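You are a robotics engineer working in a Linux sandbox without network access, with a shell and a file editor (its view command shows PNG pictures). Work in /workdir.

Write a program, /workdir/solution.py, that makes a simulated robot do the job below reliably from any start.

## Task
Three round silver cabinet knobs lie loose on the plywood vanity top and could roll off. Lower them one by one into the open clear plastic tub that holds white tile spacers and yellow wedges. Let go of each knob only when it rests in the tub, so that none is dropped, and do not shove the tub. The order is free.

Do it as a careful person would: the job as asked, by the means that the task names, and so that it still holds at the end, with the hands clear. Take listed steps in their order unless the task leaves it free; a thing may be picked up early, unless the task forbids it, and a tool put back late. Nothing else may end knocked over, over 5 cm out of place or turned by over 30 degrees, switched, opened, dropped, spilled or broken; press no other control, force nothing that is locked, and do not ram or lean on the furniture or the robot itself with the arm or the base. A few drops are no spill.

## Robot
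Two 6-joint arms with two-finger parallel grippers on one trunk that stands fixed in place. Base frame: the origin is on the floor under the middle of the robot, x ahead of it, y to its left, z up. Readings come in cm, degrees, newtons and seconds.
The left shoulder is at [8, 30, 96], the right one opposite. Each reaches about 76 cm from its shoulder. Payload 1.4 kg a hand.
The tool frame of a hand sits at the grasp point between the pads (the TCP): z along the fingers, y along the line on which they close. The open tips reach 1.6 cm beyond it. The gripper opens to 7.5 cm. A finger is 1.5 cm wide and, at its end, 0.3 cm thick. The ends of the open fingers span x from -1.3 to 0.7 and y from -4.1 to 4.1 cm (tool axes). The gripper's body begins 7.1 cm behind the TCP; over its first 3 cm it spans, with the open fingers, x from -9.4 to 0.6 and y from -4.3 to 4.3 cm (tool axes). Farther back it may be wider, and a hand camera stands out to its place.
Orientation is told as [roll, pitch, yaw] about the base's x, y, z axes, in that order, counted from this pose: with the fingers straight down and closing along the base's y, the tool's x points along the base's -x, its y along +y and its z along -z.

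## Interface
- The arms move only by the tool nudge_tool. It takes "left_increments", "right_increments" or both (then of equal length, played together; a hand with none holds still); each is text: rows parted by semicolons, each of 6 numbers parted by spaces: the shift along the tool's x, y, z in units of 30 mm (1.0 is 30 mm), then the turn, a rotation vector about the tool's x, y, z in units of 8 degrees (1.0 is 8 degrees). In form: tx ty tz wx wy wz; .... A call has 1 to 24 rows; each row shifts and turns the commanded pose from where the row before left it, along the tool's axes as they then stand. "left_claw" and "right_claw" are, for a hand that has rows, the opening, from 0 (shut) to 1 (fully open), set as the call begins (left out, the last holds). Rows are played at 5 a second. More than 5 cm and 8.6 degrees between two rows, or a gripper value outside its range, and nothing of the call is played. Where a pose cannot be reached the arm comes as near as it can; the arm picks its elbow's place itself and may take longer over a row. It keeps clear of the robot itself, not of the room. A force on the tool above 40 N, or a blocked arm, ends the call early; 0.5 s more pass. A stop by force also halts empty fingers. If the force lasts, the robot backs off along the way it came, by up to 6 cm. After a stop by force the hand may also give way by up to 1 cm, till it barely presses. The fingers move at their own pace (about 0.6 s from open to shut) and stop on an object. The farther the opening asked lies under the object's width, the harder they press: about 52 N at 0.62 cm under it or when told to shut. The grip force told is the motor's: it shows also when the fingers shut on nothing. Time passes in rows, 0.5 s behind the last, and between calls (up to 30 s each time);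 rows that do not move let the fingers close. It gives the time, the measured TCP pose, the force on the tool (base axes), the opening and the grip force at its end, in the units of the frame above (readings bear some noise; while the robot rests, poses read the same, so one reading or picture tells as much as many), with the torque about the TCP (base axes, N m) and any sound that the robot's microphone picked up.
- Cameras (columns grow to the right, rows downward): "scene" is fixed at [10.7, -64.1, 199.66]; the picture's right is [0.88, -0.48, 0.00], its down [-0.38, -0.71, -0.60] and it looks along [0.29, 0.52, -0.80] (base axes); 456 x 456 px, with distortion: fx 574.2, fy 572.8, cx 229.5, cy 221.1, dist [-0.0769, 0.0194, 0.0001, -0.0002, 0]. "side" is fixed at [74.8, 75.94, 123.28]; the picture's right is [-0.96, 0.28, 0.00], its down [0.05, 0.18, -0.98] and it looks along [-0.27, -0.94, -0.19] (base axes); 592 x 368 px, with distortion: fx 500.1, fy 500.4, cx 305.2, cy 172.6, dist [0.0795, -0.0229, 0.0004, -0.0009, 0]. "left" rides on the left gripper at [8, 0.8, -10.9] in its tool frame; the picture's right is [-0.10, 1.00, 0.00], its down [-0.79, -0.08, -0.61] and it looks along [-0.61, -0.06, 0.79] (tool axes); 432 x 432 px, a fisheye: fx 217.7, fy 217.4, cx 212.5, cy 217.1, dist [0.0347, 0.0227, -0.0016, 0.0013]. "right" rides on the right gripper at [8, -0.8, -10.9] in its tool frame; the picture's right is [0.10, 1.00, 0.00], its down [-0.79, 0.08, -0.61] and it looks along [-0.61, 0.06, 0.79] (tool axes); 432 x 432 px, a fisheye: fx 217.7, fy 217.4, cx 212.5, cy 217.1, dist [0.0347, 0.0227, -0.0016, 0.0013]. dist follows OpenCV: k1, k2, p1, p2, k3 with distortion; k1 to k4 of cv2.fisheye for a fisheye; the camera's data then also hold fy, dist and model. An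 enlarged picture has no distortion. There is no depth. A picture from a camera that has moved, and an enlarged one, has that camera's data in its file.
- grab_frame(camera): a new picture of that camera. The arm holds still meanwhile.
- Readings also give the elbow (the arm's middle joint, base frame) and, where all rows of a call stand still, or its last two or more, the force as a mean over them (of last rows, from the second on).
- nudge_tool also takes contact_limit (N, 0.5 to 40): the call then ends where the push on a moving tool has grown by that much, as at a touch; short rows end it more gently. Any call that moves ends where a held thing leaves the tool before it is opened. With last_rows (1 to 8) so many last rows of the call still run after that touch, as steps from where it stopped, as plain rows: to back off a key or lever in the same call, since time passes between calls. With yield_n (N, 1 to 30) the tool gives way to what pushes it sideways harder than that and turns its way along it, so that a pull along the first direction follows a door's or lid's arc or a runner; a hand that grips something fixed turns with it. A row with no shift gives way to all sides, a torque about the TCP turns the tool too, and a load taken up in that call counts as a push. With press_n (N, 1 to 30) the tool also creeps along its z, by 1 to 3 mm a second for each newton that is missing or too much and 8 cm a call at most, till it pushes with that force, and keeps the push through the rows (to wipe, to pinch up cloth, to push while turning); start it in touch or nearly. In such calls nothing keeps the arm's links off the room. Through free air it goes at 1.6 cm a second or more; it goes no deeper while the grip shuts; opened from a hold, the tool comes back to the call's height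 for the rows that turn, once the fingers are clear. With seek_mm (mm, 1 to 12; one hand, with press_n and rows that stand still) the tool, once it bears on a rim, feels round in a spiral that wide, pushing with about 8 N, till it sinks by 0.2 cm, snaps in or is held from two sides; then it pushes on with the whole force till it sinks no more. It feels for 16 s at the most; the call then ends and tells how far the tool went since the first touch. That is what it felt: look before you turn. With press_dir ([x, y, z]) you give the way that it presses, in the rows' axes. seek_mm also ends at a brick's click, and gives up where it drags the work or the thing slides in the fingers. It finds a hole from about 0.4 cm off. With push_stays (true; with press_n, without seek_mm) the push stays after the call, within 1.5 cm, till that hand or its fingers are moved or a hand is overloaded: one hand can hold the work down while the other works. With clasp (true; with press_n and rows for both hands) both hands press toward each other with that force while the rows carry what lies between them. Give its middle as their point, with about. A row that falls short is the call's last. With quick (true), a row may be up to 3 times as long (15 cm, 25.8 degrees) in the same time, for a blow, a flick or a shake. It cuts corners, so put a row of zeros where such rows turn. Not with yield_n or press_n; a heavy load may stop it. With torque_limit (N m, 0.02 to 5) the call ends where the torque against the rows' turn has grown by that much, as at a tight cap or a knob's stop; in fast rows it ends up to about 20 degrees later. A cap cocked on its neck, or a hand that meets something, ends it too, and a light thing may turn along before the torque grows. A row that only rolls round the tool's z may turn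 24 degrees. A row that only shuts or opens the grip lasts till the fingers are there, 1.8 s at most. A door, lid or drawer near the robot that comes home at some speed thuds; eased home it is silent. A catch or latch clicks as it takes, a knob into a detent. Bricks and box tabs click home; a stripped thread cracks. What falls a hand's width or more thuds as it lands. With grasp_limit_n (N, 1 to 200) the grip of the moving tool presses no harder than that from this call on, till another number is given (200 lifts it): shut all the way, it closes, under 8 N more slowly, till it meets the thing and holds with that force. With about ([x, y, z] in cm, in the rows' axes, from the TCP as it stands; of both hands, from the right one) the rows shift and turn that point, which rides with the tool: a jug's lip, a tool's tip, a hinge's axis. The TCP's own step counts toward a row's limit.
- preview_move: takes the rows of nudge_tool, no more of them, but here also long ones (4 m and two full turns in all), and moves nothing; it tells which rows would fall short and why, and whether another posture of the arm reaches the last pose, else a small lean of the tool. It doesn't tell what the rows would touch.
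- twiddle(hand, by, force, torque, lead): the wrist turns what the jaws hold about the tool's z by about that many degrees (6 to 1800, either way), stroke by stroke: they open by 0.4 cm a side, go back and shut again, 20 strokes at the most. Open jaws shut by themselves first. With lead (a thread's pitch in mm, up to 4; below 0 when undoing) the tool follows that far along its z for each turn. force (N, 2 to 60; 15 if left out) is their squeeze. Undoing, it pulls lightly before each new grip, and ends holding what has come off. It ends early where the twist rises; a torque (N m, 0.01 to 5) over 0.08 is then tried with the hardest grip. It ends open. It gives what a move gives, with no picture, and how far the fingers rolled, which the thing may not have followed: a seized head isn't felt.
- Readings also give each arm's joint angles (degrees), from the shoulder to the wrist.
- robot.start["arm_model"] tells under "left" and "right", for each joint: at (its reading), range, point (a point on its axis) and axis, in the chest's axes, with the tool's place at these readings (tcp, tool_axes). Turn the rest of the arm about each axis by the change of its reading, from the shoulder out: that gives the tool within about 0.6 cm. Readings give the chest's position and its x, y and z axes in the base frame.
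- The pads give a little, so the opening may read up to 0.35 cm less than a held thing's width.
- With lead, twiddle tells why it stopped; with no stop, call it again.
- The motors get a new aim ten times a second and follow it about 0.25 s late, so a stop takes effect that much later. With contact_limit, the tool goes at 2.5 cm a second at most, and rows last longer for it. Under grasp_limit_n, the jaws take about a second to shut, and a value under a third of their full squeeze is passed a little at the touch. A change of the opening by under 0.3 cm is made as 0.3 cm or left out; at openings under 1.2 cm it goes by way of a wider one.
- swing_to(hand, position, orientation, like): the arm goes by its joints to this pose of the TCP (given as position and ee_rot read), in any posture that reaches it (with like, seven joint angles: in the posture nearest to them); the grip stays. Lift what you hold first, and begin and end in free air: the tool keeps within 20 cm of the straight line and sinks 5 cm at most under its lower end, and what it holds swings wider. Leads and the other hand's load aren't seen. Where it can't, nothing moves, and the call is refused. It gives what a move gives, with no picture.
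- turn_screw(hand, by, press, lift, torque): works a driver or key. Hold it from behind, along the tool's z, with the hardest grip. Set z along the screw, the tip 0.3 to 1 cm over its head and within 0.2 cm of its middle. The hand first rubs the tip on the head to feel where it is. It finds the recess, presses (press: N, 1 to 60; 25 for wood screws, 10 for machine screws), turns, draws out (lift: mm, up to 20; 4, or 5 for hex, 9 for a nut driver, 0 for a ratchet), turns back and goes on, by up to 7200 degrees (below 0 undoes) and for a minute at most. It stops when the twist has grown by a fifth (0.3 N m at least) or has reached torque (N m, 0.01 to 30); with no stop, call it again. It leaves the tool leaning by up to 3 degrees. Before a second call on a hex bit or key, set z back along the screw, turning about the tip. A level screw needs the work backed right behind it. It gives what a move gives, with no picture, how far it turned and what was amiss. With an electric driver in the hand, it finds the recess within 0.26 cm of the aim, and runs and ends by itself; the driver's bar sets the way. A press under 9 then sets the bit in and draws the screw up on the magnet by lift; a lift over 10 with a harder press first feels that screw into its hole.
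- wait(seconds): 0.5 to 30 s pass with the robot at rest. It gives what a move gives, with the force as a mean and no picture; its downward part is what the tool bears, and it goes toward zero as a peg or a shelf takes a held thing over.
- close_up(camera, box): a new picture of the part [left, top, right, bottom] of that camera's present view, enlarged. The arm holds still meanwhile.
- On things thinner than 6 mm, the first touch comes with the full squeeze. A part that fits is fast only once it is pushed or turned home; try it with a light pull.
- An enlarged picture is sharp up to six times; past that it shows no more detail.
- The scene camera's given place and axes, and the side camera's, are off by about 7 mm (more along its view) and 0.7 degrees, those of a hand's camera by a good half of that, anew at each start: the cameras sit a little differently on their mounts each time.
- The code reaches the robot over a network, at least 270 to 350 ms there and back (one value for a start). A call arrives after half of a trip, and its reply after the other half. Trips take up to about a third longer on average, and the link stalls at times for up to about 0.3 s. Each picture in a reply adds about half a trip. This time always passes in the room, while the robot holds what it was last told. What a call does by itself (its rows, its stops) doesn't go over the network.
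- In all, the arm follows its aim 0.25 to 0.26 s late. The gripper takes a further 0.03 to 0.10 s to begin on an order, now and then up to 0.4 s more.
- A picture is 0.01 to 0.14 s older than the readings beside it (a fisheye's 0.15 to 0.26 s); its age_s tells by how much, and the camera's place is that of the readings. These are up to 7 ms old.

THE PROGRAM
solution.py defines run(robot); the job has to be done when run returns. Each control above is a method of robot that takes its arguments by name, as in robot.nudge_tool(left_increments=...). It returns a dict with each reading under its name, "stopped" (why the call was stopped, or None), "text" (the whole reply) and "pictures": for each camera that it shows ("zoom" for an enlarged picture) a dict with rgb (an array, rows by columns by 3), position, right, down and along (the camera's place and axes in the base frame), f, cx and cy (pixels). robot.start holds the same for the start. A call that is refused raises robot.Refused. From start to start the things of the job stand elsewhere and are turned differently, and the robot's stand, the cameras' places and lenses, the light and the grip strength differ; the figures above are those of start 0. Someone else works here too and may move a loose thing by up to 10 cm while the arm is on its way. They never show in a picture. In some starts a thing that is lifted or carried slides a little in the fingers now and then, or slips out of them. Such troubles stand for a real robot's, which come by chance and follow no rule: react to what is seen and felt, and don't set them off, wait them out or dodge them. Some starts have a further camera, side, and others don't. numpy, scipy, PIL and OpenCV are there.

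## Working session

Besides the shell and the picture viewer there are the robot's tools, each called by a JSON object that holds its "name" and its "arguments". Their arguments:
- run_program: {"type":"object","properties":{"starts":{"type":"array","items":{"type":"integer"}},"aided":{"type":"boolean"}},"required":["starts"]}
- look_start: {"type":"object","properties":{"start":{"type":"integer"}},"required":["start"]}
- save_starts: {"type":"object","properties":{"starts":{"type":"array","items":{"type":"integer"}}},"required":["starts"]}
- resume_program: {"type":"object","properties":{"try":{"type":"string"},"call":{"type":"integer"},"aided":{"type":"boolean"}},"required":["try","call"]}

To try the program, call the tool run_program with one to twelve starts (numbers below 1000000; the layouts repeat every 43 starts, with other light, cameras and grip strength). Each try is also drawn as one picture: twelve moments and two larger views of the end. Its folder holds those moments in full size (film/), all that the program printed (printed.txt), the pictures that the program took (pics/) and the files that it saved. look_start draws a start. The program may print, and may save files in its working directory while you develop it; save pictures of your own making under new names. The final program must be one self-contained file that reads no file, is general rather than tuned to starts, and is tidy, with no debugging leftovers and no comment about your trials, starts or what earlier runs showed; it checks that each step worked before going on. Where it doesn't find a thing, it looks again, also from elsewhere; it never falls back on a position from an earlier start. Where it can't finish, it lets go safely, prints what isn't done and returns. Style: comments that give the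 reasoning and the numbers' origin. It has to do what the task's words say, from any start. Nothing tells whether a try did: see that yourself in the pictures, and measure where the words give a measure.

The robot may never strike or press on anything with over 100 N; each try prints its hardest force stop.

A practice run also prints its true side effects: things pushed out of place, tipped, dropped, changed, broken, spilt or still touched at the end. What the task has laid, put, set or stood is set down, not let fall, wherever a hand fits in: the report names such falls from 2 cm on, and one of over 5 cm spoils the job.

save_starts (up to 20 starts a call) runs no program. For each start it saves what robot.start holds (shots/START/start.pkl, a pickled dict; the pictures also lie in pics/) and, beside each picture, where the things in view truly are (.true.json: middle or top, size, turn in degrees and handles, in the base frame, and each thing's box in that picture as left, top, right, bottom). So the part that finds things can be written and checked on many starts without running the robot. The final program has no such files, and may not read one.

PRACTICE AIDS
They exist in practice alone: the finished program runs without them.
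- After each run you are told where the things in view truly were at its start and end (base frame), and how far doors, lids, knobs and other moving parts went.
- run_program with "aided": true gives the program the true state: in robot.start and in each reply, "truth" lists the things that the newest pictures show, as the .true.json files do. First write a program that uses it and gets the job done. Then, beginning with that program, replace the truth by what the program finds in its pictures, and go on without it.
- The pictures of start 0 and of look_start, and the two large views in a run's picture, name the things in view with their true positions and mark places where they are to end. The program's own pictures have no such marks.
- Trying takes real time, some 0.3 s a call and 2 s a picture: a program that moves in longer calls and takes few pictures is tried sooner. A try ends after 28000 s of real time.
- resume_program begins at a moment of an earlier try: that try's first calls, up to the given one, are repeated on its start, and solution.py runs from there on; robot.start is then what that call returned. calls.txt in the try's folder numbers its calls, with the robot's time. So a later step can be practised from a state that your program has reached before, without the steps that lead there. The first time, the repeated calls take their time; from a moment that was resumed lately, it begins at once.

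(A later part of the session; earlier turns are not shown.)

```bash
cd /workdir && sed -n 1,420p solution.py
```

```text
"""Lower three loose cabinet knobs, one by one, into the tub of tile spacers and wedges.

The scene camera says roughly where the knobs, the tub and the tall screw box are. A planner picks
the arm, the grip and the spot in the tub that leave the most room; a knob that is hemmed in, or too
far from the arm that reaches the tub, is first slid along the vanity. The hand's own camera guides
the fingers, because it sits on the hand and so shares the arm's errors. A knob is let go only after
the wrist has felt it touch down on the wedges, at the height where they lie.

Units: cm and degrees, in the robot's base frame.
"""

import copy
import itertools
import math
from collections import namedtuple

import cv2
import numpy as np
from scipy.ndimage import maximum_filter
from scipy.sparse.csgraph import dijkstra
from scipy.spatial.transform import Rotation

UP = np.array([0.0, 0.0, 1.0])
SQUARE = np.eye(3)  # a frame's own axes
DOWN = np.diag([-1.0, 1.0, -1.0])  # the tool's axes at ee_rot = 0
TIP = np.array([0.7, 0.0, 1.6])  # from the TCP to between the fingers' lowest corners: a hand's pose is told there
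WIDEST = 7.5  # the gripper's full opening

KNOB_COUNT = 3
TOP = 89.6  # height of the vanity; the hand camera corrects the arm's idea of it at every knob
WORK_AREA = ((30.0, 80.0), (-45.0, 55.0))  # x and y of the part of the top that the arms can reach

# The things' measured shapes. A knob is a turned part: (radius, height) from its face to its stem.
KNOB_PROFILE = np.array([(1.35, 0), (1.58, 0.4), (1.38, 0.8), (0.595, 1.2), (0.595, 2.2), (0.79, 2.5)])
KNOB_MIDDLE = np.array([0.0, 0.0, 0.9])
KNOB_RIM = np.array([0.0, 0.0, 0.4])  # the middle of its widest ring
KNOB_WAIST = np.array([0.0, 0.0, 1.25])  # halfway between its flat ends
KNOB_WIDTH = 3.16
KNOB_SLANTS = (0, 110.6, 180)  # of its axis when it rests on its face, on its side and on its stem
KNOB_RADIUS = 1.65  # of a ball about its middle that stands in for it as an obstacle
TUB_HALF = np.array([6.5, 7.25])  # inside the rim; x runs along the wedges
TUB_HEIGHT = 7.8
TUB_WALL = 0.25
TUB_LIP = 0.8  # width of the lip, wall included
TUB_DRAFT = 0.08  # the walls lean out by so much per cm
TUB_CORNER = 1.7  # radius
SPACER_TOP = 1.9  # the wedges lie on the spacers, this high over the vanity
WEDGE_HALF = np.array([4.5, 0.95])
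WEDGE_ENDS = (0.25, 1.4)  # thickness at the thin and at the thick end
WEDGES = ((-0.45, -4.82, 0), (0.37, -2.4, 178), (0.0, 0.0, -2), (-0.37, 2.4, 180), (-0.25, 4.8, 1))  # x, y, turn
BOX_HALF = np.array([5.2, 4.3])  # the screw box's green lid
BOX_HEIGHT = 17.6


# ---------------------------------------------------------------------------------------- geometry


def unit(v):
    return v / np.linalg.norm(v, axis=-1, keepdims=True)


def dot(a, b):
    return np.sum(a * b, axis=-1)


def turned(order, *angles):
    """Rotation matrices for turns about the named moving axes; the angles may be arrays."""
    angles = np.stack(np.broadcast_arrays(*angles), axis=-1)
    rotations = Rotation.from_euler(order, angles.reshape(-1, len(order)), degrees=True)
    return rotations.as_matrix().reshape(angles.shape[:-1] + (3, 3))


def spun(rotation_vector):
    return Rotation.from_rotvec(rotation_vector).as_matrix()


def aimed(heading, tilt, bank=0.0):
    """A hand's axes when its fingers lean from straight down by the tilt, towards the heading, and by the bank aside."""
    return turned("ZXY", heading, bank, -tilt) @ DOWN


def heading_of(axes):
    """The level direction ahead of a hand, square to the line on which its fingers close."""
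    return unit(np.cross(axes[..., 1], UP))


def limited(v, length):
    return v * min(1.0, length / (np.linalg.norm(v) + 1e-9))


def bearing(v):
    return math.degrees(math.atan2(v[1], v[0]))


def combinations(*values):
    """Every combination of the values, as one flat array for each argument."""
    return [a.ravel() for a in np.meshgrid(*values, indexing="ij")]


def rounded_rectangle(xy, half, radius):
    """Signed distance from a rectangle with round corners; negative inside."""
    d = np.abs(xy) - (half - radius)
    x, y = d[..., 0], d[..., 1]
    return np.hypot(np.maximum(x, 0), np.maximum(y, 0)) + np.minimum(np.maximum(x, y), 0) - radius


def way_out(distance, point, wanted):
    """The shortest shift that takes the point at least so far from a thing, given as its distance function."""
    here = distance(point)
    return max(wanted - here, 0) * unit(distance(point + 0.01 * SQUARE) - here)


class Pose:
    """A place and the axes there, as columns; or a whole array of them."""

    def __init__(self, at, axes):
        self.at, self.axes = np.asarray(at, float), np.asarray(axes, float)

    @staticmethod
    def standing(x, y, turn=0.0):
        return Pose([x, y, TOP], turned("Z", turn))

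    @staticmethod
    def stack(poses):
        return Pose([p.at for p in poses], [p.axes for p in poses])

    def __len__(self):
        return len(self.at)

    def __getitem__(self, index):
        return Pose(self.at[index], self.axes[index])

    def __matmul__(self, other):
        return Pose(self.at + (self.axes @ other.at[..., None])[..., 0], self.axes @ other.axes)

    def inverse(self):
        return Pose(-self.at @ self.axes, self.axes.T)

    def moved(self, shift):
        return Pose(self.at + shift, self.axes)

    def turned_about(self, pivot, rotation):
        return Pose(pivot + rotation @ (self.at - pivot), rotation @ self.axes)

    def place(self, points):
        """Own coordinates to outer ones."""
        if np.ndim(points) == 1:
            return self.at + self.axes @ points
        return self.at[..., None, :] + points @ np.swapaxes(self.axes, -1, -2)

    def local(self, points):
        """Outer coordinates to own ones."""
        return (points - self.at) @ self.axes

    def towards(self, other, share):
        turn = Rotation.from_matrix(other.axes @ np.swapaxes(self.axes, -1, -2)).as_rotvec()
        return Pose(self.at + share * (other.at - self.at), spun(share * turn) @ self.axes)

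    def angle_to(self, other):
        return np.degrees(np.arccos(np.clip((np.sum(self.axes * other.axes, axis=(-2, -1)) - 1) / 2, -1, 1)))

    def line_to(self, other, step, turn_step):
        """Evenly spaced poses from this one to the other, both included."""
        count = max(np.linalg.norm(other.at - self.at) / step, self.angle_to(other) / turn_step, 1)
        return self.towards(other, np.linspace(0, 1, math.ceil(count) + 1)[:, None])


# ---------------------------------------------------------------------------------------- pictures


class View:
    """A camera at a pose, with the picture that it took there."""

    def __init__(self, picture, pose=None):
        self.picture = picture
        self.rgb = np.asarray(picture["rgb"], np.float32)
        self.size = np.array(self.rgb.shape[1::-1])
        axes = np.transpose([picture[name] for name in ("right", "down", "along")])
        self.pose = pose or Pose(picture["position"], Rotation.from_matrix(axes).as_matrix())
        self.focal = np.array([picture["f"], picture.get("fy", picture["f"])])
        self.centre = np.array([picture["cx"], picture["cy"]])
        self.fisheye = picture.get("model") == "fisheye"
        # Only the radial terms count: the tangential ones move no pixel by a tenth of its width.
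        dist = picture.get("dist")
        self.dist = [0] * 4 if dist is None else list(dist[:4]) if self.fisheye else [dist[0], dist[1], dist[4], 0]

    def stretch(self, radius):
        return np.polyval(self.dist[::-1] + [1], np.minimum(radius, 1.5) ** 2)

    def project(self, points):
        c = self.pose.local(points)
        aside = np.hypot(c[..., 0], c[..., 1]) + 1e-9
        radius = np.arctan2(aside, c[..., 2]) if self.fisheye else aside / np.maximum(c[..., 2], 1e-3)
        return self.centre + self.focal * c[..., :2] * (radius * self.stretch(radius) / aside)[..., None]

    def rays(self, pixels):
        d = (pixels - self.centre) / self.focal
        seen = radius = np.linalg.norm(d, axis=-1) + 1e-9
        for _ in range(8):
            radius = seen / self.stretch(radius)
        angle = radius if self.fisheye else np.arctan(radius)
        ray = np.concatenate([d * (np.sin(angle) / seen)[..., None], np.cos(angle)[..., None]], axis=-1)
        return ray @ self.pose.axes.T

    def shows(self, pixels):
        inside = np.all((pixels > 2) & (pixels < self.size - 3), axis=-1)
        if self.fisheye:  # its corners are black
            inside &= np.linalg.norm(pixels - self.centre, axis=-1) < 1.12 * self.focal[0]
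        return inside

    def scale(self, point):
        """Pixels per cm at that point."""
        across = 0.5 * unit(np.cross(point - self.pose.at, self.pose.axes[:, 1]))
        return float(np.linalg.norm(self.project(point + across) - self.project(point - across)))

    def tints(self):
        """Redness, warmth and light. As logarithms of ratios the first two ignore shade and exposure."""
        r, g, b = np.moveaxis(np.log(cv2.GaussianBlur(self.rgb, (0, 0), 0.6) + 10), -1, 0)
        return r - g, g - b, g

    def yellow(self, low=0.1, high=1.0):
        # Before scaling: wood -0.15, white 0, the cloth 0.4, wedges 1.1 and about 0.5 where they shine.
        redness, warmth, _ = self.tints()
        return np.clip((warmth - 1.5 * redness - low) / (high - low), 0, 1) * np.clip((redness + 0.1) / 0.1, 0, 1)

    def green(self):
        # The lid has a redness of -0.1 to -0.35 and a warmth of 0.4; blue things have less warmth.
        redness, warmth, _ = self.tints()
        return np.clip(np.minimum(0.02 - redness, warmth - 0.05) / 0.15, 0, 1)

    def from_above(self, image, level):
        """The image laid out on a level over the work area, and which of its cells are in view."""
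        pixels = self.project(np.dstack([GRID, np.full(GRID.shape[:2], level)]))
        seen = self.shows(pixels)
        return sample(image, np.where(seen[..., None], pixels, -5)), seen


CELL = 0.25
GRID = np.stack(np.meshgrid(*[np.arange(low, high, CELL) for low, high in WORK_AREA], indexing="ij"), axis=-1)


def sample(image, pixels):
    maps = pixels.astype(np.float32).reshape(-1, pixels.shape[-2], 2)
    return cv2.remap(image, maps, None, cv2.INTER_LINEAR).reshape(pixels.shape[:-1] + image.shape[2:])


def contrast(plan, stencil, turn=0.0):
    """For each cell: the plan's mean over a stencil's inside, less its mean over the surround."""
    span = np.arange(-9, 9.01, CELL)
    xy = np.stack(np.meshgrid(span, span, indexing="ij"), axis=-1) @ turned("Z", turn)[:2, :2]
    inside, around = stencil(xy)
    kernel = inside / inside.sum() - around / around.sum()
    return cv2.filter2D(plan, -1, kernel, borderType=cv2.BORDER_CONSTANT)


def best_match(plan, stencil):
    """Where, and turned how, a stencil that is alike after half a turn fits best; and how well."""
    turns = np.arange(0, 180, 5)
    scores = np.array([contrast(plan, stencil, turn) for turn in turns])
    k, i, j = np.unravel_index(scores.argmax(), scores.shape)
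    return Pose.standing(*GRID[i, j], turns[k]), scores.max()


class Edges:
    """How sharply an image changes across a given direction, softly limited to 0..1.

    With one channel the image has to fall in that direction; with more, any change counts."""

    def __init__(self, image, blur, weak):
        image = cv2.GaussianBlur(np.atleast_3d(image), (0, 0), blur)
        self.slopes = [np.atleast_3d(cv2.Sobel(image, -1, *order, scale=blur / 8)) for order in ((1, 0), (0, 1))]
        self.weak = weak

    def across(self, pixels, normals):
        """The change across the direction, and the change along the edge."""
        gx, gy = (sample(slope, pixels) for slope in self.slopes)
        nx, ny = normals[..., :1].astype(np.float32), normals[..., 1:].astype(np.float32)
        across, along = gx * nx + gy * ny, gx * ny - gy * nx
        if across.shape[-1] == 1:
            return np.maximum(-across[..., 0], 0), np.abs(along[..., 0])
        return np.linalg.norm(across, axis=-1), np.linalg.norm(along, axis=-1)


def by_score(match):
    return match[1]


class Shape:
    """A rigid thing that is found by laying its outline on a picture's edges."""

    middle = np.zeros(3)
    weak = 1.0  # an edge of this slope counts half

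    def __init__(self, view):
        self.view = view
        self.image = self.feature()

    def feature(self):
        """The image in which the thing has edges."""
        raise NotImplementedError

    def outline(self, eye):
        """Edge points seen from that eye and their tangents, in own coordinates."""
        raise NotImplementedError

    def drawn(self, pose):
        """The outline's points in the room and in the picture, and its normals in the picture."""
        points, tangents = self.outline(pose.local(self.view.pose.at))
        pixels = self.view.project(pose.place(points))
        along = unit(self.view.project(pose.place(points + 0.02 * tangents)) - pixels)
        return pose.place(points), pixels, np.c_[-along[:, 1], along[:, 0]]

    def agreement(self, edges, pixels, normals):
        """0 to 1 for each point of an outline: whether it lies on an edge that runs its way."""
        across, along = edges.across(pixels, normals)
        return np.maximum(across - along, 0) / (across + self.weak)

    def score(self, pose):
        """The agreement in the outline's weakest directions; a straight edge or a corner lacks some."""
        _, pixels, normals = self.drawn(pose)
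        edges = Edges(self.image, max(1.0, 0.05 * self.view.scale(pose.place(self.middle))), self.weak)
        sectors = (np.degrees(np.arctan2(normals[:, 1], normals[:, 0])) // 30 % 6).astype(int)
        sums = np.bincount(sectors, self.agreement(edges, pixels, normals), 6)
        return float(np.sort(sums / np.maximum(np.bincount(sectors, minlength=6), 1))[:3].mean())

    def search(self, poses, reach, ranges=(1.0,)):
        """The poses, best first, each slid across the view by up to reach and tried at several ranges."""
        eye = self.view.pose.at
        scale = self.view.scale(poses[0].place(self.middle))
        edges = Edges(self.image, max(1.0, 0.06 * scale), self.weak)
        steps = np.arange(-reach * scale, reach * scale, max(1.0, 0.07 * scale))
        shifts = np.stack(combinations(steps, steps), axis=-1)

        def slid(pose, share):
            middle = eye + share * (pose.place(self.middle) - eye)
            ranged = pose.moved(middle - pose.place(self.middle))
            _, pixels, normals = self.drawn(ranged)
            scores = self.agreement(edges, pixels + shifts[:, None], normals).mean(axis=1)
            ray = self.view.rays(self.view.project(middle) + shifts[scores.argmax()])
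            return ranged.moved(eye + ray * np.linalg.norm(middle - eye) - middle), scores.max()

        matches = [max((slid(pose, share) for share in ranges), key=by_score) for pose in poses]
        return [pose for pose, _ in sorted(matches, key=by_score, reverse=True)]

    def fit(self, pose, reaches, shift, tilt, turn):
        """Refine the pose on edges that lie within ever shorter reach of the outline.

        shift, tilt and turn say how far the given pose may be off. Also gives the share of the
        outline in view that ends on an edge."""
        scale = self.view.scale(pose.place(self.middle))
        # Neighbouring points share their errors, so each counts as if it were 0.15 cm off.
        prior = np.diag((0.15 * scale / np.r_[[shift] * 3, np.radians([tilt, tilt, turn])]) ** 2)
        total = np.zeros(6)
        for reach in reaches:
            span = max(1.5, reach * scale)
            edges = Edges(self.image, max(0.8, 0.025 * scale, 0.15 * span), self.weak)
            points, pixels, normals = self.drawn(pose)
            steps = np.linspace(-span, span, 25)
            slope, _ = edges.across(pixels[:, None] + steps[:, None] * normals[:, None], normals[:, None])
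            peak = np.argmax(slope * np.exp(-((steps / span) ** 2)), axis=1)
            crest = (np.abs(steps - steps[peak, None]) <= max(1.0, span / 11)) * slope**4 + 1e-15
            offsets = crest @ steps / crest.sum(axis=1)
            strength = slope[np.arange(len(peak)), peak]
            strength = strength / (strength + self.weak) * self.view.shows(pixels)

            middle = pose.place(self.middle)
            motions = list(SQUARE) + [np.cross(axis, points - middle) for axis in pose.axes.T]
            jacobian = np.transpose([dot(self.view.project(points + m / 1e3) - pixels, normals) * 1e3 for m in motions])
            step = np.zeros(6)
            for tolerance in (0.5, 0.5, 0.25, 0.25, 0.25):
                weights = strength / (1 + ((offsets - jacobian @ step) / max(0.5, tolerance * span)) ** 2)
                weighted = jacobian.T * weights
                step = np.linalg.solve(weighted @ jacobian + prior, weighted @ offsets - prior @ total)
            total += step
            pose = pose.turned_about(middle, spun(pose.axes @ step[3:])).moved(step[:3])
        on_edge = np.abs(offsets - jacobian @ step) < max(0.8, 0.5 * span)
        return pose, float(np.mean(strength * on_edge) / max(self.view.shows(pixels).mean(), 0.6))


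class KnobShape(Shape):
    middle = KNOB_MIDDLE
    weak = 2.0

    def feature(self):
        # The metal mirrors its surroundings, so neither the colour nor the sign of an edge is known.
        return cv2.cvtColor(self.view.rgb / 255, cv2.COLOR_RGB2Lab) * np.float32([1, 1.5, 1.5])

    def outline(self, eye):
        sight = unit(eye - self.middle)
        profile = np.vstack([(0, 0), KNOB_PROFILE, (0, KNOB_PROFILE[-1, 1])])
        facets = np.diff(profile, axis=0)
        facing = math.atan2(sight[1], sight[0])
        points, tangents = [], []
        for k, (radius, height) in enumerate(KNOB_PROFILE):
            angle = facing + 0.05 + np.linspace(-np.pi, np.pi, int(20 * radius) + 8, endpoint=False)
            out = np.c_[np.cos(angle), np.sin(angle), 0 * angle]
            below, above = (dz * out @ sight - dr * sight[2] > 0 for dr, dz in facets[k : k + 2])
            # Rings 2 and 4 are soft bends, which show only as part of the silhouette.
            shown = below ^ above if k in (2, 4) else below | above
            points.append(radius * out[shown] + height * UP)
            tangents.append(np.cross(UP, out[shown]))
        for start, (dr, dz) in zip(KNOB_PROFILE[1:-1], facets[2:-1]):
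            cosine = dr * sight[2] / (dz * math.hypot(*sight[:2]) + 1e-9)
            if abs(cosine) < 0.95:
                count = int(math.hypot(dr, dz) / 0.18)
                radius, height = (start + np.outer((np.arange(count) + 0.5) / count, (dr, dz))).T
                for angle in facing + np.array([1, -1]) * math.acos(cosine):
                    out = np.array([math.cos(angle), math.sin(angle), 0])
                    points.append(np.outer(radius, out) + np.outer(height, UP))
                    tangents.append(np.tile(unit(dr * out + dz * UP), (count, 1)))
        points, tangents = np.vstack(points), np.vstack(tangents)
        ray = points[:, None] + np.arange(0.1, 3.5, 0.1)[:, None] * sight
        solid = np.interp(ray[..., 2], KNOB_PROFILE[:, 1], KNOB_PROFILE[:, 0], left=0, right=0)
        clear = np.all(np.hypot(ray[..., 0], ray[..., 1]) > solid - 0.02, axis=1)
        return points[clear], tangents[clear]


class FingerShape(Shape):
    """The last 2 cm of the wide open fingers, in the hand's frame."""
```

```bash
cd /workdir && sed -n 420,860p solution.py
```

```text
    middle = np.array([-0.7, 0.0, -1.0])
    weak = 0.15

    def feature(self):
        return -np.log(self.view.rgb.max(axis=2) + 12)

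    def outline(self, eye):
        lines = [  # from, to and the number of points, counted from the tip's inner corner
            ((-1.12, 0, 0), (-2.5, 0, -1.55), 10),
            ((0.16, 0.57, -2), (0, 0.3, 0), 10),
            ((0, 0.23, 0), (0, 0.12, 0), 6),
        ]
        points, tangents = [], []
        for side in (1, -1):
            for start, end, count in lines:
                start, end = ((np.array(p) + [0, WIDEST / 2, 0]) * [1, side, 1] for p in (start, end))
                points.append(start + np.outer((np.arange(count) + 0.5) / count, end - start))
                tangents.append(np.tile(side * unit(end - start), (count, 1)))
        return np.vstack(points), np.vstack(tangents)


def wedge_poses():
    return [Pose([x, y, SPACER_TOP], turned("Z", turn)) for x, y, turn in WEDGES]


def wedge_thickness(x):
    return np.interp(x, [-WEDGE_HALF[0], WEDGE_HALF[0]], WEDGE_ENDS)


def fill_height(points):
    """The height of the tub's contents under the points, all in the tub's frame."""
    height = np.full(points.shape[:-1], SPACER_TOP)
    for wedge in wedge_poses():
        local = wedge.local(points)
        height += np.all(np.abs(local[..., :2]) < WEDGE_HALF, axis=-1) * wedge_thickness(local[..., 0])
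    return height


def in_line(eye, points, knobs):
    """Whether the rays from the eye through the points meet one of the knobs."""
    misses = [np.linalg.norm(np.cross(knob.place(KNOB_MIDDLE) - eye, unit(points - eye)), axis=-1) for knob in knobs]
    return np.min(misses, axis=0, initial=np.inf) < KNOB_RADIUS


class TubShape(Shape):
    """The clear tub hardly shows, so it is found by the silhouette of the yellow wedges in it."""

    middle = np.array([0.0, 0.0, SPACER_TOP + 0.7])
    weak = 0.06

    def __init__(self, view, knobs):
        super().__init__(view)
        self.knobs = knobs  # in the tub's frame; they hide some of the outline

    def feature(self):
        # With the scale ending below the wedges' palest parts, gloss and the tub's wall shift no edge.
        return self.view.yellow(-0.1, 0.4)

    @staticmethod
    def stencil(xy):
        block = rounded_rectangle(xy, np.array([4.5, 5.75]), 0)
        stripes = np.abs((xy[..., 1] + 1.2) % 2.4 - 1.2) < WEDGE_HALF[1]
        return (block < 0) & stripes, ((block > 0.4) & (block < 2.2)) | ((block < 0) & ~stripes)

    @staticmethod
    def covered(eye, points):
        """Whether the rays from the eye through the points meet a wedge."""
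        slope = (WEDGE_ENDS[1] - WEDGE_ENDS[0]) / (2 * WEDGE_HALF[0])
        faces = np.array([(1, 0, 0), (-1, 0, 0), (0, 1, 0), (0, -1, 0), (0, 0, -1), (-slope, 0, 1)])
        levels = np.r_[np.repeat(WEDGE_HALF, 2), 0, np.mean(WEDGE_ENDS)]
        hit = np.zeros(len(points), bool)
        for wedge in wedge_poses():
            closing = (points - eye) @ wedge.axes @ faces.T + 1e-12
            crossing = (levels - faces @ wedge.local(eye)) / closing
            hit |= np.where(closing < 0, crossing, 0).max(axis=1) < np.where(closing > 0, crossing, np.inf).min(axis=1)
        return hit

    def outline(self, eye):
        top = np.array([(-1, -1), (1, -1), (1, 1), (-1, 1)]) * WEDGE_HALF
        corners = np.r_[np.c_[top, np.zeros(4)], np.c_[top, wedge_thickness(top[:, 0])]]
        pairs = [pair for k in range(4) for pair in ((k, (k + 1) % 4), (4 + k, 4 + (k + 1) % 4), (k, 4 + k))]
        points, tangents = [], []
        for wedge in wedge_poses():
            for start, end in wedge.place(corners)[np.array(pairs)]:
                # The short ends alone fix the place along the wedges, so they get more points per cm.
                count = min(14, int(np.linalg.norm(end - start) / 0.3))
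                points.append(start + np.outer((np.arange(count) + 0.5) / max(count, 1), end - start))
                tangents.append(np.tile(unit(end - start), (count, 1)))
        points, tangents = np.vstack(points), np.vstack(tangents)
        aside = unit(np.cross(points - eye, tangents))
        left, right = (self.covered(eye, points + s * 0.03 * aside) for s in (1, -1))
        # Gaps under 0.2 cm wide blur away.
        outward = np.where(right, 1, -1)[:, None]
        keep = (left ^ right) & ~self.covered(eye, points + 0.2 * outward * aside) & ~in_line(eye, points, self.knobs)
        return points[keep], (outward * tangents)[keep]

    def overlap(self, pose):
        """0 to 1: how far the wedges at that pose coincide with the yellow, in a box a little wider than the tub."""
        pixels = np.stack(combinations(*[np.arange(2.0, size, 4) for size in self.view.size]), axis=-1)
        eye, rays = pose.local(self.view.pose.at), self.view.rays(pixels) @ pose.axes
        enter, leave = np.sort((np.array([[(-8, -9, 0.5)], [(8, 9, 4.5)]]) - eye) / rays, axis=0)
        counts = (enter.max(axis=1) < leave.min(axis=1)) & self.view.shows(pixels)
        counts &= ~in_line(eye, eye + rays, self.knobs)
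        wedge, yellow = self.covered(eye, eye + rays), sample(self.image, pixels[None])[0] > 0.5
        return np.sum(counts & wedge & yellow) / max(np.sum(counts & (wedge | yellow)), 1)


def stands(thing):
    return thing.axes[2, 2] > 0.5


def resting(seen):
    """The nearest pose in which a thing rests on the vanity: upright, or a knob that has toppled."""
    if stands(seen):
        return Pose.standing(*seen.at[:2], bearing(seen.axes[:, 0]))
    slant = min(KNOB_SLANTS[1:], key=lambda slant: abs(math.cos(math.radians(slant)) - seen.axes[2, 2]))
    return toppled(seen, bearing(seen.axes[:, 2]), slant)


def toppled(knob, heading, slant):
    """The knob turned about its middle, and set on the vanity."""
    axes = turned("ZY", heading, slant)
    knob = Pose(knob.place(KNOB_MIDDLE) - axes @ KNOB_MIDDLE, axes)
    return knob.moved(UP * (TOP - lowest_point(knob)))


def lowest_point(knobs):
    """The height of the lowest point of knobs in any attitude."""
    upright = knobs.axes[..., 2, 2, None]
    rings = KNOB_PROFILE[:, 1] * upright - KNOB_PROFILE[:, 0] * np.sqrt(np.maximum(1 - upright**2, 0))
    return knobs.at[..., 2] + rings.min(axis=-1)


def on_vanity(view, seen, middle):
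    """A far thing's range is better told by the vanity's height than by its size in the picture."""
    ray = seen.place(middle) - view.pose.at
    return resting(seen.moved(ray * (resting(seen).place(middle) - seen.place(middle))[2] / ray[2]))


def match_knob(view, guesses, reach, ranges=(1.0,)):
    """The knob within reach of one of the guesses in a close-up, and the quality of the match."""
    shape = KnobShape(view)

    def refined(start):
        knob, _ = shape.fit(start, (0.3, 0.2, 0.12, 0.08, 0.08), shift=1, tilt=6, turn=0.01)
        return knob, shape.score(knob)

    # The search is coarse in range, so a guess that is already good may end better without it.
    best = max(map(refined, shape.search(guesses, reach, ranges)[:4] + guesses[:1]), key=by_score)
    return max(best, refined(best[0]), key=by_score)


def attitudes(knob):
    """A knob at the same place on the vanity, in all the ways that it can rest."""
    on_face, on_side, on_stem = KNOB_SLANTS
    ways = [(0, on_face), (0, on_stem)] + [(heading, on_side) for heading in range(0, 360, 10)]
    return [toppled(knob, *way) for way in ways]


def match_tub(view, guesses, knobs, tilt):
    """The tub, with these knobs in it, near one of the guesses; and the quality of the match."""
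    shape = TubShape(view, knobs)

    def refined(start, reaches=(1.2, 0.8, 0.5, 0.3, 0.2, 0.15)):
        tub, on_edge = shape.fit(start, reaches, shift=2, tilt=tilt, turn=10)
        # Edges alone also fit one wedge further on; but then a whole wedge is left over.
        return tub, on_edge * shape.overlap(tub)

    # The wedges repeat every 2.4 cm, so the fit also sets out from half and whole steps aside.
    steps = [(0, 0), (0, -1.2), (0, 1.2), (0, -2.4), (0, 2.4), (-1.2, 0), (1.2, 0)]
    fits = [refined(guess @ Pose([x, y, 0], SQUARE)) for guess in guesses for x, y in steps]
    return max(*fits, refined(guesses[0], (0.4, 0.3, 0.2, 0.15)), key=by_score)


def guess_tub(view, known):
    """The tub roughly, by its block of wedges, in each quarter turn that is near the one known."""
    plan, _ = view.from_above(view.yellow(), TOP + TubShape.middle[2])
    tub, score = best_match(plan, TubShape.stencil)
    if score < 0.2:  # the wedges score 0.3 to 0.75, the yellow cloth up to 0.13
        return []
    turns = [tub @ Pose(np.zeros(3), turned("Z", turn)) for turn in (0, 90, 180, 270)]
    return [tub for tub in turns if known is None or tub.angle_to(known) <= 91]


def tub_stayed(view, tub):
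    """Whether wedges show within the tub's rim and none outside it, however they are shifted or hidden."""
    plan, _ = view.from_above(view.yellow(), TOP + TubShape.middle[2])
    beyond = rounded_rectangle((GRID - tub.at[:2]) @ tub.axes[:2, :2], TUB_HALF, TUB_CORNER)
    area = (plan > 0.6) * CELL**2
    # They cover 85 square cm, and a move by 2.5 cm puts about 4 of them beyond the rim.
    return area[beyond < 0].sum() > 3 and area[(beyond > 0) & (beyond < 10)].sum() < 1.5


def find_box(view):
    """The screw box, by the green frame of its lid."""

    def stencil(xy):
        d = rounded_rectangle(xy, BOX_HALF, 0)
        return (d < 0) & (d > -0.9), ((d > 1) & (d < 2.5)) | ((d < -1.8) & (d > -3))

    plan, _ = view.from_above(view.green(), TOP + BOX_HEIGHT)
    return best_match(plan, stencil)


def knob_candidates(view):
    """Places where a knob-sized blob differs from the wood around it, likeliest first."""

    def stencil(xy):
        r = np.linalg.norm(xy, axis=-1)
        return r < 1.4, (r > 2.3) & (r < 3.3)

    plan, seen = view.from_above(np.dstack(view.tints()), TOP + KNOB_MIDDLE[2])
    redness, warmth, light = np.moveaxis(plan, -1, 0)
    wood = np.float32((redness > 0.2) & (warmth > 0.15) & (warmth < 0.7) & (light > 4.3))
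    nearby = cv2.GaussianBlur(wood, (0, 0), 3 / CELL)
    ground = cv2.GaussianBlur(plan * wood[..., None], (0, 0), 3 / CELL) / (nearby[..., None] + 1e-6)
    # The metal is about 0.2 less tinted than the wood, or darker.
    odd = np.clip(np.linalg.norm(np.maximum(ground - plan, 0) / np.float32([0.2, 0.2, 0.8]), axis=-1), 0, 1)
    # Its highlights tell a knob from the corner of a big, evenly dark or white thing.
    window = (int(2 / CELL),) * 2
    sparkle = np.sqrt(np.maximum(cv2.blur(light**2, window) - cv2.blur(light, window) ** 2, 0))
    score = contrast(odd, stencil) * np.clip(sparkle / 0.35, 0.3, 1) * (nearby > 0.2) * seen
    peaks = (score == maximum_filter(score, int(3 / CELL))) & (score > 0.2)
    return [Pose.standing(x, y) for x, y in GRID[peaks][np.argsort(-score[peaks])]]


# ---------------------------------------------------------------------------------------- arms

SOFT_GRIP = 14  # N; if the pads miss the rim, a hard squeeze would shoot the knob away
FIRM_GRIP = 38  # N; the pads' corners alone hold the rim, so a jolt must not move it
SCENE_DOUBT = 3.5  # the scene camera's 7 mm and 0.7 degrees, some 130 cm away, plus the arm's own error
ARM_DOUBT = 1.5  # how far the arm's error changes from one posture to another
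JOINT_MARGIN = 4  # degrees kept from the joints' stops
REACH_MARGIN = 0.5  # kept from full stretch, for the corrections that are still to come


class Setback(Exception):
    """A step did not work out; the job goes on from a fresh look."""


class Linkage:
    """An arm's joints in closed form: a turret, three hinges in one plane, a sideways swing and a roll."""

    JOINTS = [0, 1, 3, 4, 5, 6]  # the third of the seven that are told never moves

    def __init__(self, model, chest):
        axis, point = np.array(model["axis"]), np.array(model["point"]) + chest
        hand = Pose(chest + model["tcp"], np.transpose(model["tool_axes"])) @ Pose(TIP, SQUARE)
        wrist = point[6] + axis[6] * ((point[5] - point[6]) @ axis[6])
        ahead = np.cross(axis[1], UP)
        self.base = point[0]
        self.shoulder = (point[1] - self.base) @ ahead, point[1][2]
        self.lengths = np.linalg.norm(np.diff([point[1], point[3], point[4], wrist], axis=0), axis=1)
        self.wrist = hand.local(wrist)
        self.limits = np.array(model["range"])[self.JOINTS].T + [[JOINT_MARGIN], [-JOINT_MARGIN]]
        swing_sign = -(axis[5] @ ahead) * (hand.axes[:, 0] @ ahead)
        self.signs = np.sign([axis[0] @ UP, 1, 1, 1, swing_sign, axis[6] @ hand.axes[:, 2]])
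        self.zero = np.zeros(6)
        self.zero = np.array(model["at"])[self.JOINTS] - self.solve(Pose.stack([hand]))[0][0]

    def solve(self, hands):
        """For each pose: the joint angles, the reach to spare, and points along the forearm and wrist."""
        wrist = hands.place(self.wrist)
        x, y, z = np.moveaxis(hands.axes, -1, 0)
        ahead = unit((wrist - self.base) * [1, 1, 0])
        across = np.cross(UP, ahead)

        def along(pitch):
            return ahead * np.sin(pitch)[:, None] + UP * np.cos(pitch)[:, None]

        upper, fore, last = self.lengths
        pitch = np.arctan2(dot(z, ahead), z[:, 2]) % (2 * np.pi)
        link = along(pitch)
        hinge = wrist - last * link
        out, up = dot(hinge - self.base, ahead) - self.shoulder[0], hinge[:, 2] - self.shoulder[1]
        span = np.hypot(out, up)
        bend = np.arccos(np.clip((span**2 - upper**2 - fore**2) / (2 * upper * fore), -1, 1))
        lift = np.arctan2(out, up) - np.arctan2(fore * np.sin(bend), upper + fore * np.cos(bend))
        swing_axis = np.cross(across, link)
        swing = np.arcsin(np.clip(dot(z, across), -1, 1))
        roll = np.arctan2(-dot(y, swing_axis), dot(x, swing_axis))
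        angles = np.c_[np.arctan2(ahead[:, 1], ahead[:, 0]), lift, bend, pitch - lift - bend, swing, roll]
        points = [hinge - back * along(lift + bend) for back in (0, 4, 8, 12, 16)]
        points += [wrist - 4 * link, wrist - 6 * swing_axis, wrist - 6 * swing_axis - 3 * link]
        return np.degrees(angles) * self.signs + self.zero, upper + fore - span, np.stack(points, axis=1)

    def raised(self, hands, lift):
        """The poses lifted by the shoulder alone. Near full stretch a truly upright path would swing
        three joints by degrees for each centimetre, and their unequal lags make the hand jump."""
        ahead = unit((hands.place(self.wrist) - self.base) * [1, 1, 0])
        pivot = (self.base + self.shoulder[0] * ahead) * [1, 1, 0] + self.shoulder[1] * UP
        out, up = dot(hands.at - pivot, ahead), hands.at[..., 2] - self.shoulder[1]
        angle = np.arcsin(np.clip((up + lift) / np.hypot(out, up), -1, 1)) - np.arctan2(up, out)
        return Pose(pivot, spun(np.cross(ahead, UP) * angle[..., None])) @ hands.moved(-pivot)

    def within_stretch(self, hands):
        """The poses, leaning by up to 4 degrees more where the elbow would else be within 13 degrees of straight.

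        Any straighter, its friction can read as 40 N on the tool, which stops the arm in free air."""
        axes = hands.axes.copy()
        for _ in range(8):
            short = self.solve(Pose(hands.at, axes))[1] < 0.35
            axes[short] = axes[short] @ turned("Y", -0.5)
        return Pose(hands.at, axes)


def hand_balls(opening, held=None):
    """The hand and its load as rows of x, y, z and radius, from the robot's description and pictures."""
    z = np.linspace(0, -8.7, 13)
    near = np.interp(-z, [0, 2.9, 6.1, 8.7], [0, 0.25, 0.9, -0.1])
    far = np.interp(-z, [0, 4.1, 6.6], [-1.12, -4.9, -9.7])
    inner = np.full_like(z, opening / 2)
    outer = inner + np.interp(-z, [0, 2, 6.6], [0.3, 0.57, 2.2])
    edges = ((near, inner), (near, outer), (far, outer))
    fingers = [np.c_[x, side * y, z, 0 * z] for side in (1, -1) for x, y in edges]
    corners = list(itertools.product([-0.1], [-4.3, 0, 4.3], [-8.7, -9.7, -10.7, -11.7], [0]))
    body = list(itertools.product([-8.7, -5.2, -1.7], [-2.9, 0, 2.9], [-10.2], [1.6]))
    motor = [(-5.1, 0, z, 3) for z in (-12.6, -15.1, -17.6)]
    camera = [(x, 0, -13.7, 0.8) for x in (-0.7, 0.8, 2.3, 3.8, 5.3)] + [(7.7, y, -12.9, 1.6) for y in (-0.8, 0.8)]
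    load = [] if held is None else [[*held.place(KNOB_MIDDLE), KNOB_RADIUS]]
    return np.vstack(fingers + [corners, body, motor, camera] + load)


class Camera:
    """One of the robot's cameras, as it stands."""

    def __init__(self, robot, name):
        self.robot, self.name = robot, name
        self.lens = robot.start["pictures"][name]

    def take(self, shot):
        return View(shot())

    def whole_view(self):
        return View(self.lens)

    def look(self):
        return self.take(lambda: self.robot.grab_frame(camera=self.name)["pictures"][self.name])

    def close_up(self, point, radius):
        """An enlarged picture of what lies within the radius of the point."""
        view = self.whole_view()
        half = min(radius * view.scale(point), view.size.min() / 2 - 1)
        middle = np.clip(view.project(point), half, view.size - half)
        box = [int(edge) for edge in (*(middle - half), *(middle + half))]
        return self.take(lambda: self.robot.close_up(camera=self.name, box=box)["pictures"]["zoom"])


class Arm(Camera):
    """An arm with its hand camera. Its poses are the motors' readings, corrected by what it has seen."""

    def __init__(self, robot, name):
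        super().__init__(robot, name)
        self.linkage = Linkage(robot.start["arm_model"][name], np.array(robot.start["chest position"]))
        self.offset, self.twist, self.doubt = np.zeros(3), SQUARE, SCENE_DOUBT
        self.read(robot.start)
        self.command = self.reading
        self.told_mount = self.mount = self.reading.inverse() @ View(self.lens).pose
        self.held = None  # the pose in the hand of the knob that it grips
        # At the gate the hand is drawn back from the vanity; at home it is out of the scene camera's way too.
        self.gate, self.home = self.outstretched(15, 23, 6.5, 5), self.outstretched(60, 24, 6.5, 5)

    def outstretched(self, outwards, length, height, tilt):
        heading = outwards * np.sign(self.linkage.base[1])
        x, y, _ = self.linkage.base + turned("Z", heading) @ [length, 0, 0]
        return Pose([x, y, TOP + height], aimed(heading, tilt))

    def read(self, reply):
        axes = Rotation.from_euler("xyz", reply[f"{self.name}_ee_rot"], degrees=True).as_matrix() @ DOWN
        self.reading = Pose(reply[f"{self.name}_position"] + axes @ TIP, axes)
        self.width = reply[f"{self.name}_gripper_width"]

    @property
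    def hand(self):
        return Pose(self.reading.at + self.offset, self.reading.axes @ self.twist)

    @property
    def lead(self):
        """How far the command runs ahead of the soft joints."""
        return self.command.at - self.reading.at

    def as_read(self, hands):
        return Pose(hands.at - self.offset, hands.axes @ self.twist.T)

    def reaches(self, hands, margin=REACH_MARGIN):
        angles, spare, _ = self.linkage.solve(self.as_read(hands))
        low, high = self.linkage.limits
        off_own_arm = np.linalg.norm((hands.at - self.linkage.base)[:, :2], axis=1) > 19
        return off_own_arm & (spare > margin) & np.all((angles > low) & (angles < high), axis=1)

    def balls(self, hands, shape):
        """Middles and radii of balls that cover the hand, given as its shape, and the forearm."""
        links = self.linkage.solve(self.as_read(hands))[2] + self.offset
        return np.hstack([hands.place(shape[:, :3]), links]), np.r_[shape[:, 3], [4.0] * links.shape[1]]

    def play(self, rows, **options):
        text = "; ".join(" ".join(f"{value:.5f}" for value in row) for row in rows)
        try:
            reply = self.robot.nudge_tool(**{f"{self.name}_increments": text}, **options)
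        except self.robot.Refused as refusal:
            self.command = self.reading
            raise Setback(f"a move of the {self.name} arm was refused: {refusal}") from refusal
        self.read(reply)
        cut_short = reply["stopped"] or ("out of reach" in reply["text"] and "out of reach")
        if cut_short:
            self.command = self.reading
        # A knob is 1.6 cm wide at the least, and the pads give 0.35.
        if self.held is not None and (self.width < 0.9 or "left the tool" in str(cut_short)):
            self.held = None
            raise Setback("a knob slipped out of the fingers")
        if cut_short:
            raise Setback(f"the {self.name} arm stopped: {cut_short}")

    def drive(self, command, step, **options):
        """Lead the command along a line, by a step and 4 degrees a row at most.

        Near full stretch a step swings the elbow so far that the joints' unequal lags would take the
        hand off the line, so there the rows are shorter: 2 degrees of the elbow count as a centimetre."""
        fine = self.linkage.within_stretch(self.command.line_to(command, step / 8, 4 / 8))
        bends = np.abs(np.diff(self.linkage.solve(fine)[0][:, 2]))
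        progress = np.r_[0, np.cumsum(np.maximum(bends / (2 * step), 1 / 8))]
        line = fine[np.unique(np.searchsorted(progress, np.linspace(0, progress[-1], math.ceil(progress[-1]) + 1)))]
        tcp = Pose.stack([self.command, *line[1:]]) @ Pose(-TIP, SQUARE)
        back = np.swapaxes(tcp.axes[:-1], 1, 2)
        shifts = (back @ np.diff(tcp.at, axis=0)[..., None])[..., 0]
        turns = Rotation.from_matrix(back @ tcp.axes[1:]).as_rotvec(degrees=True)
        self.command = line[-1]
        for rows in np.array_split(np.c_[shifts / 3, turns / 8], math.ceil(len(turns) / 24)):
            self.play(rows, **options)

    def move(self, hand, step=1.0):
        """The command keeps its lead: upwards against the sag, and on short ways against friction too."""
        short = np.linalg.norm((hand.at - self.hand.at)[:2]) < 3
        command = self.as_read(hand).moved(short * self.lead * [1, 1, 0])
        self.drive(self.linkage.raised(command, max(self.lead[2], 0)), step)

    def shift(self, change):
        self.drive(self.linkage.raised(self.command.moved(change * [1, 1, 0]), change[2]), 0.5)

    def settle(self, point, tolerance):
```

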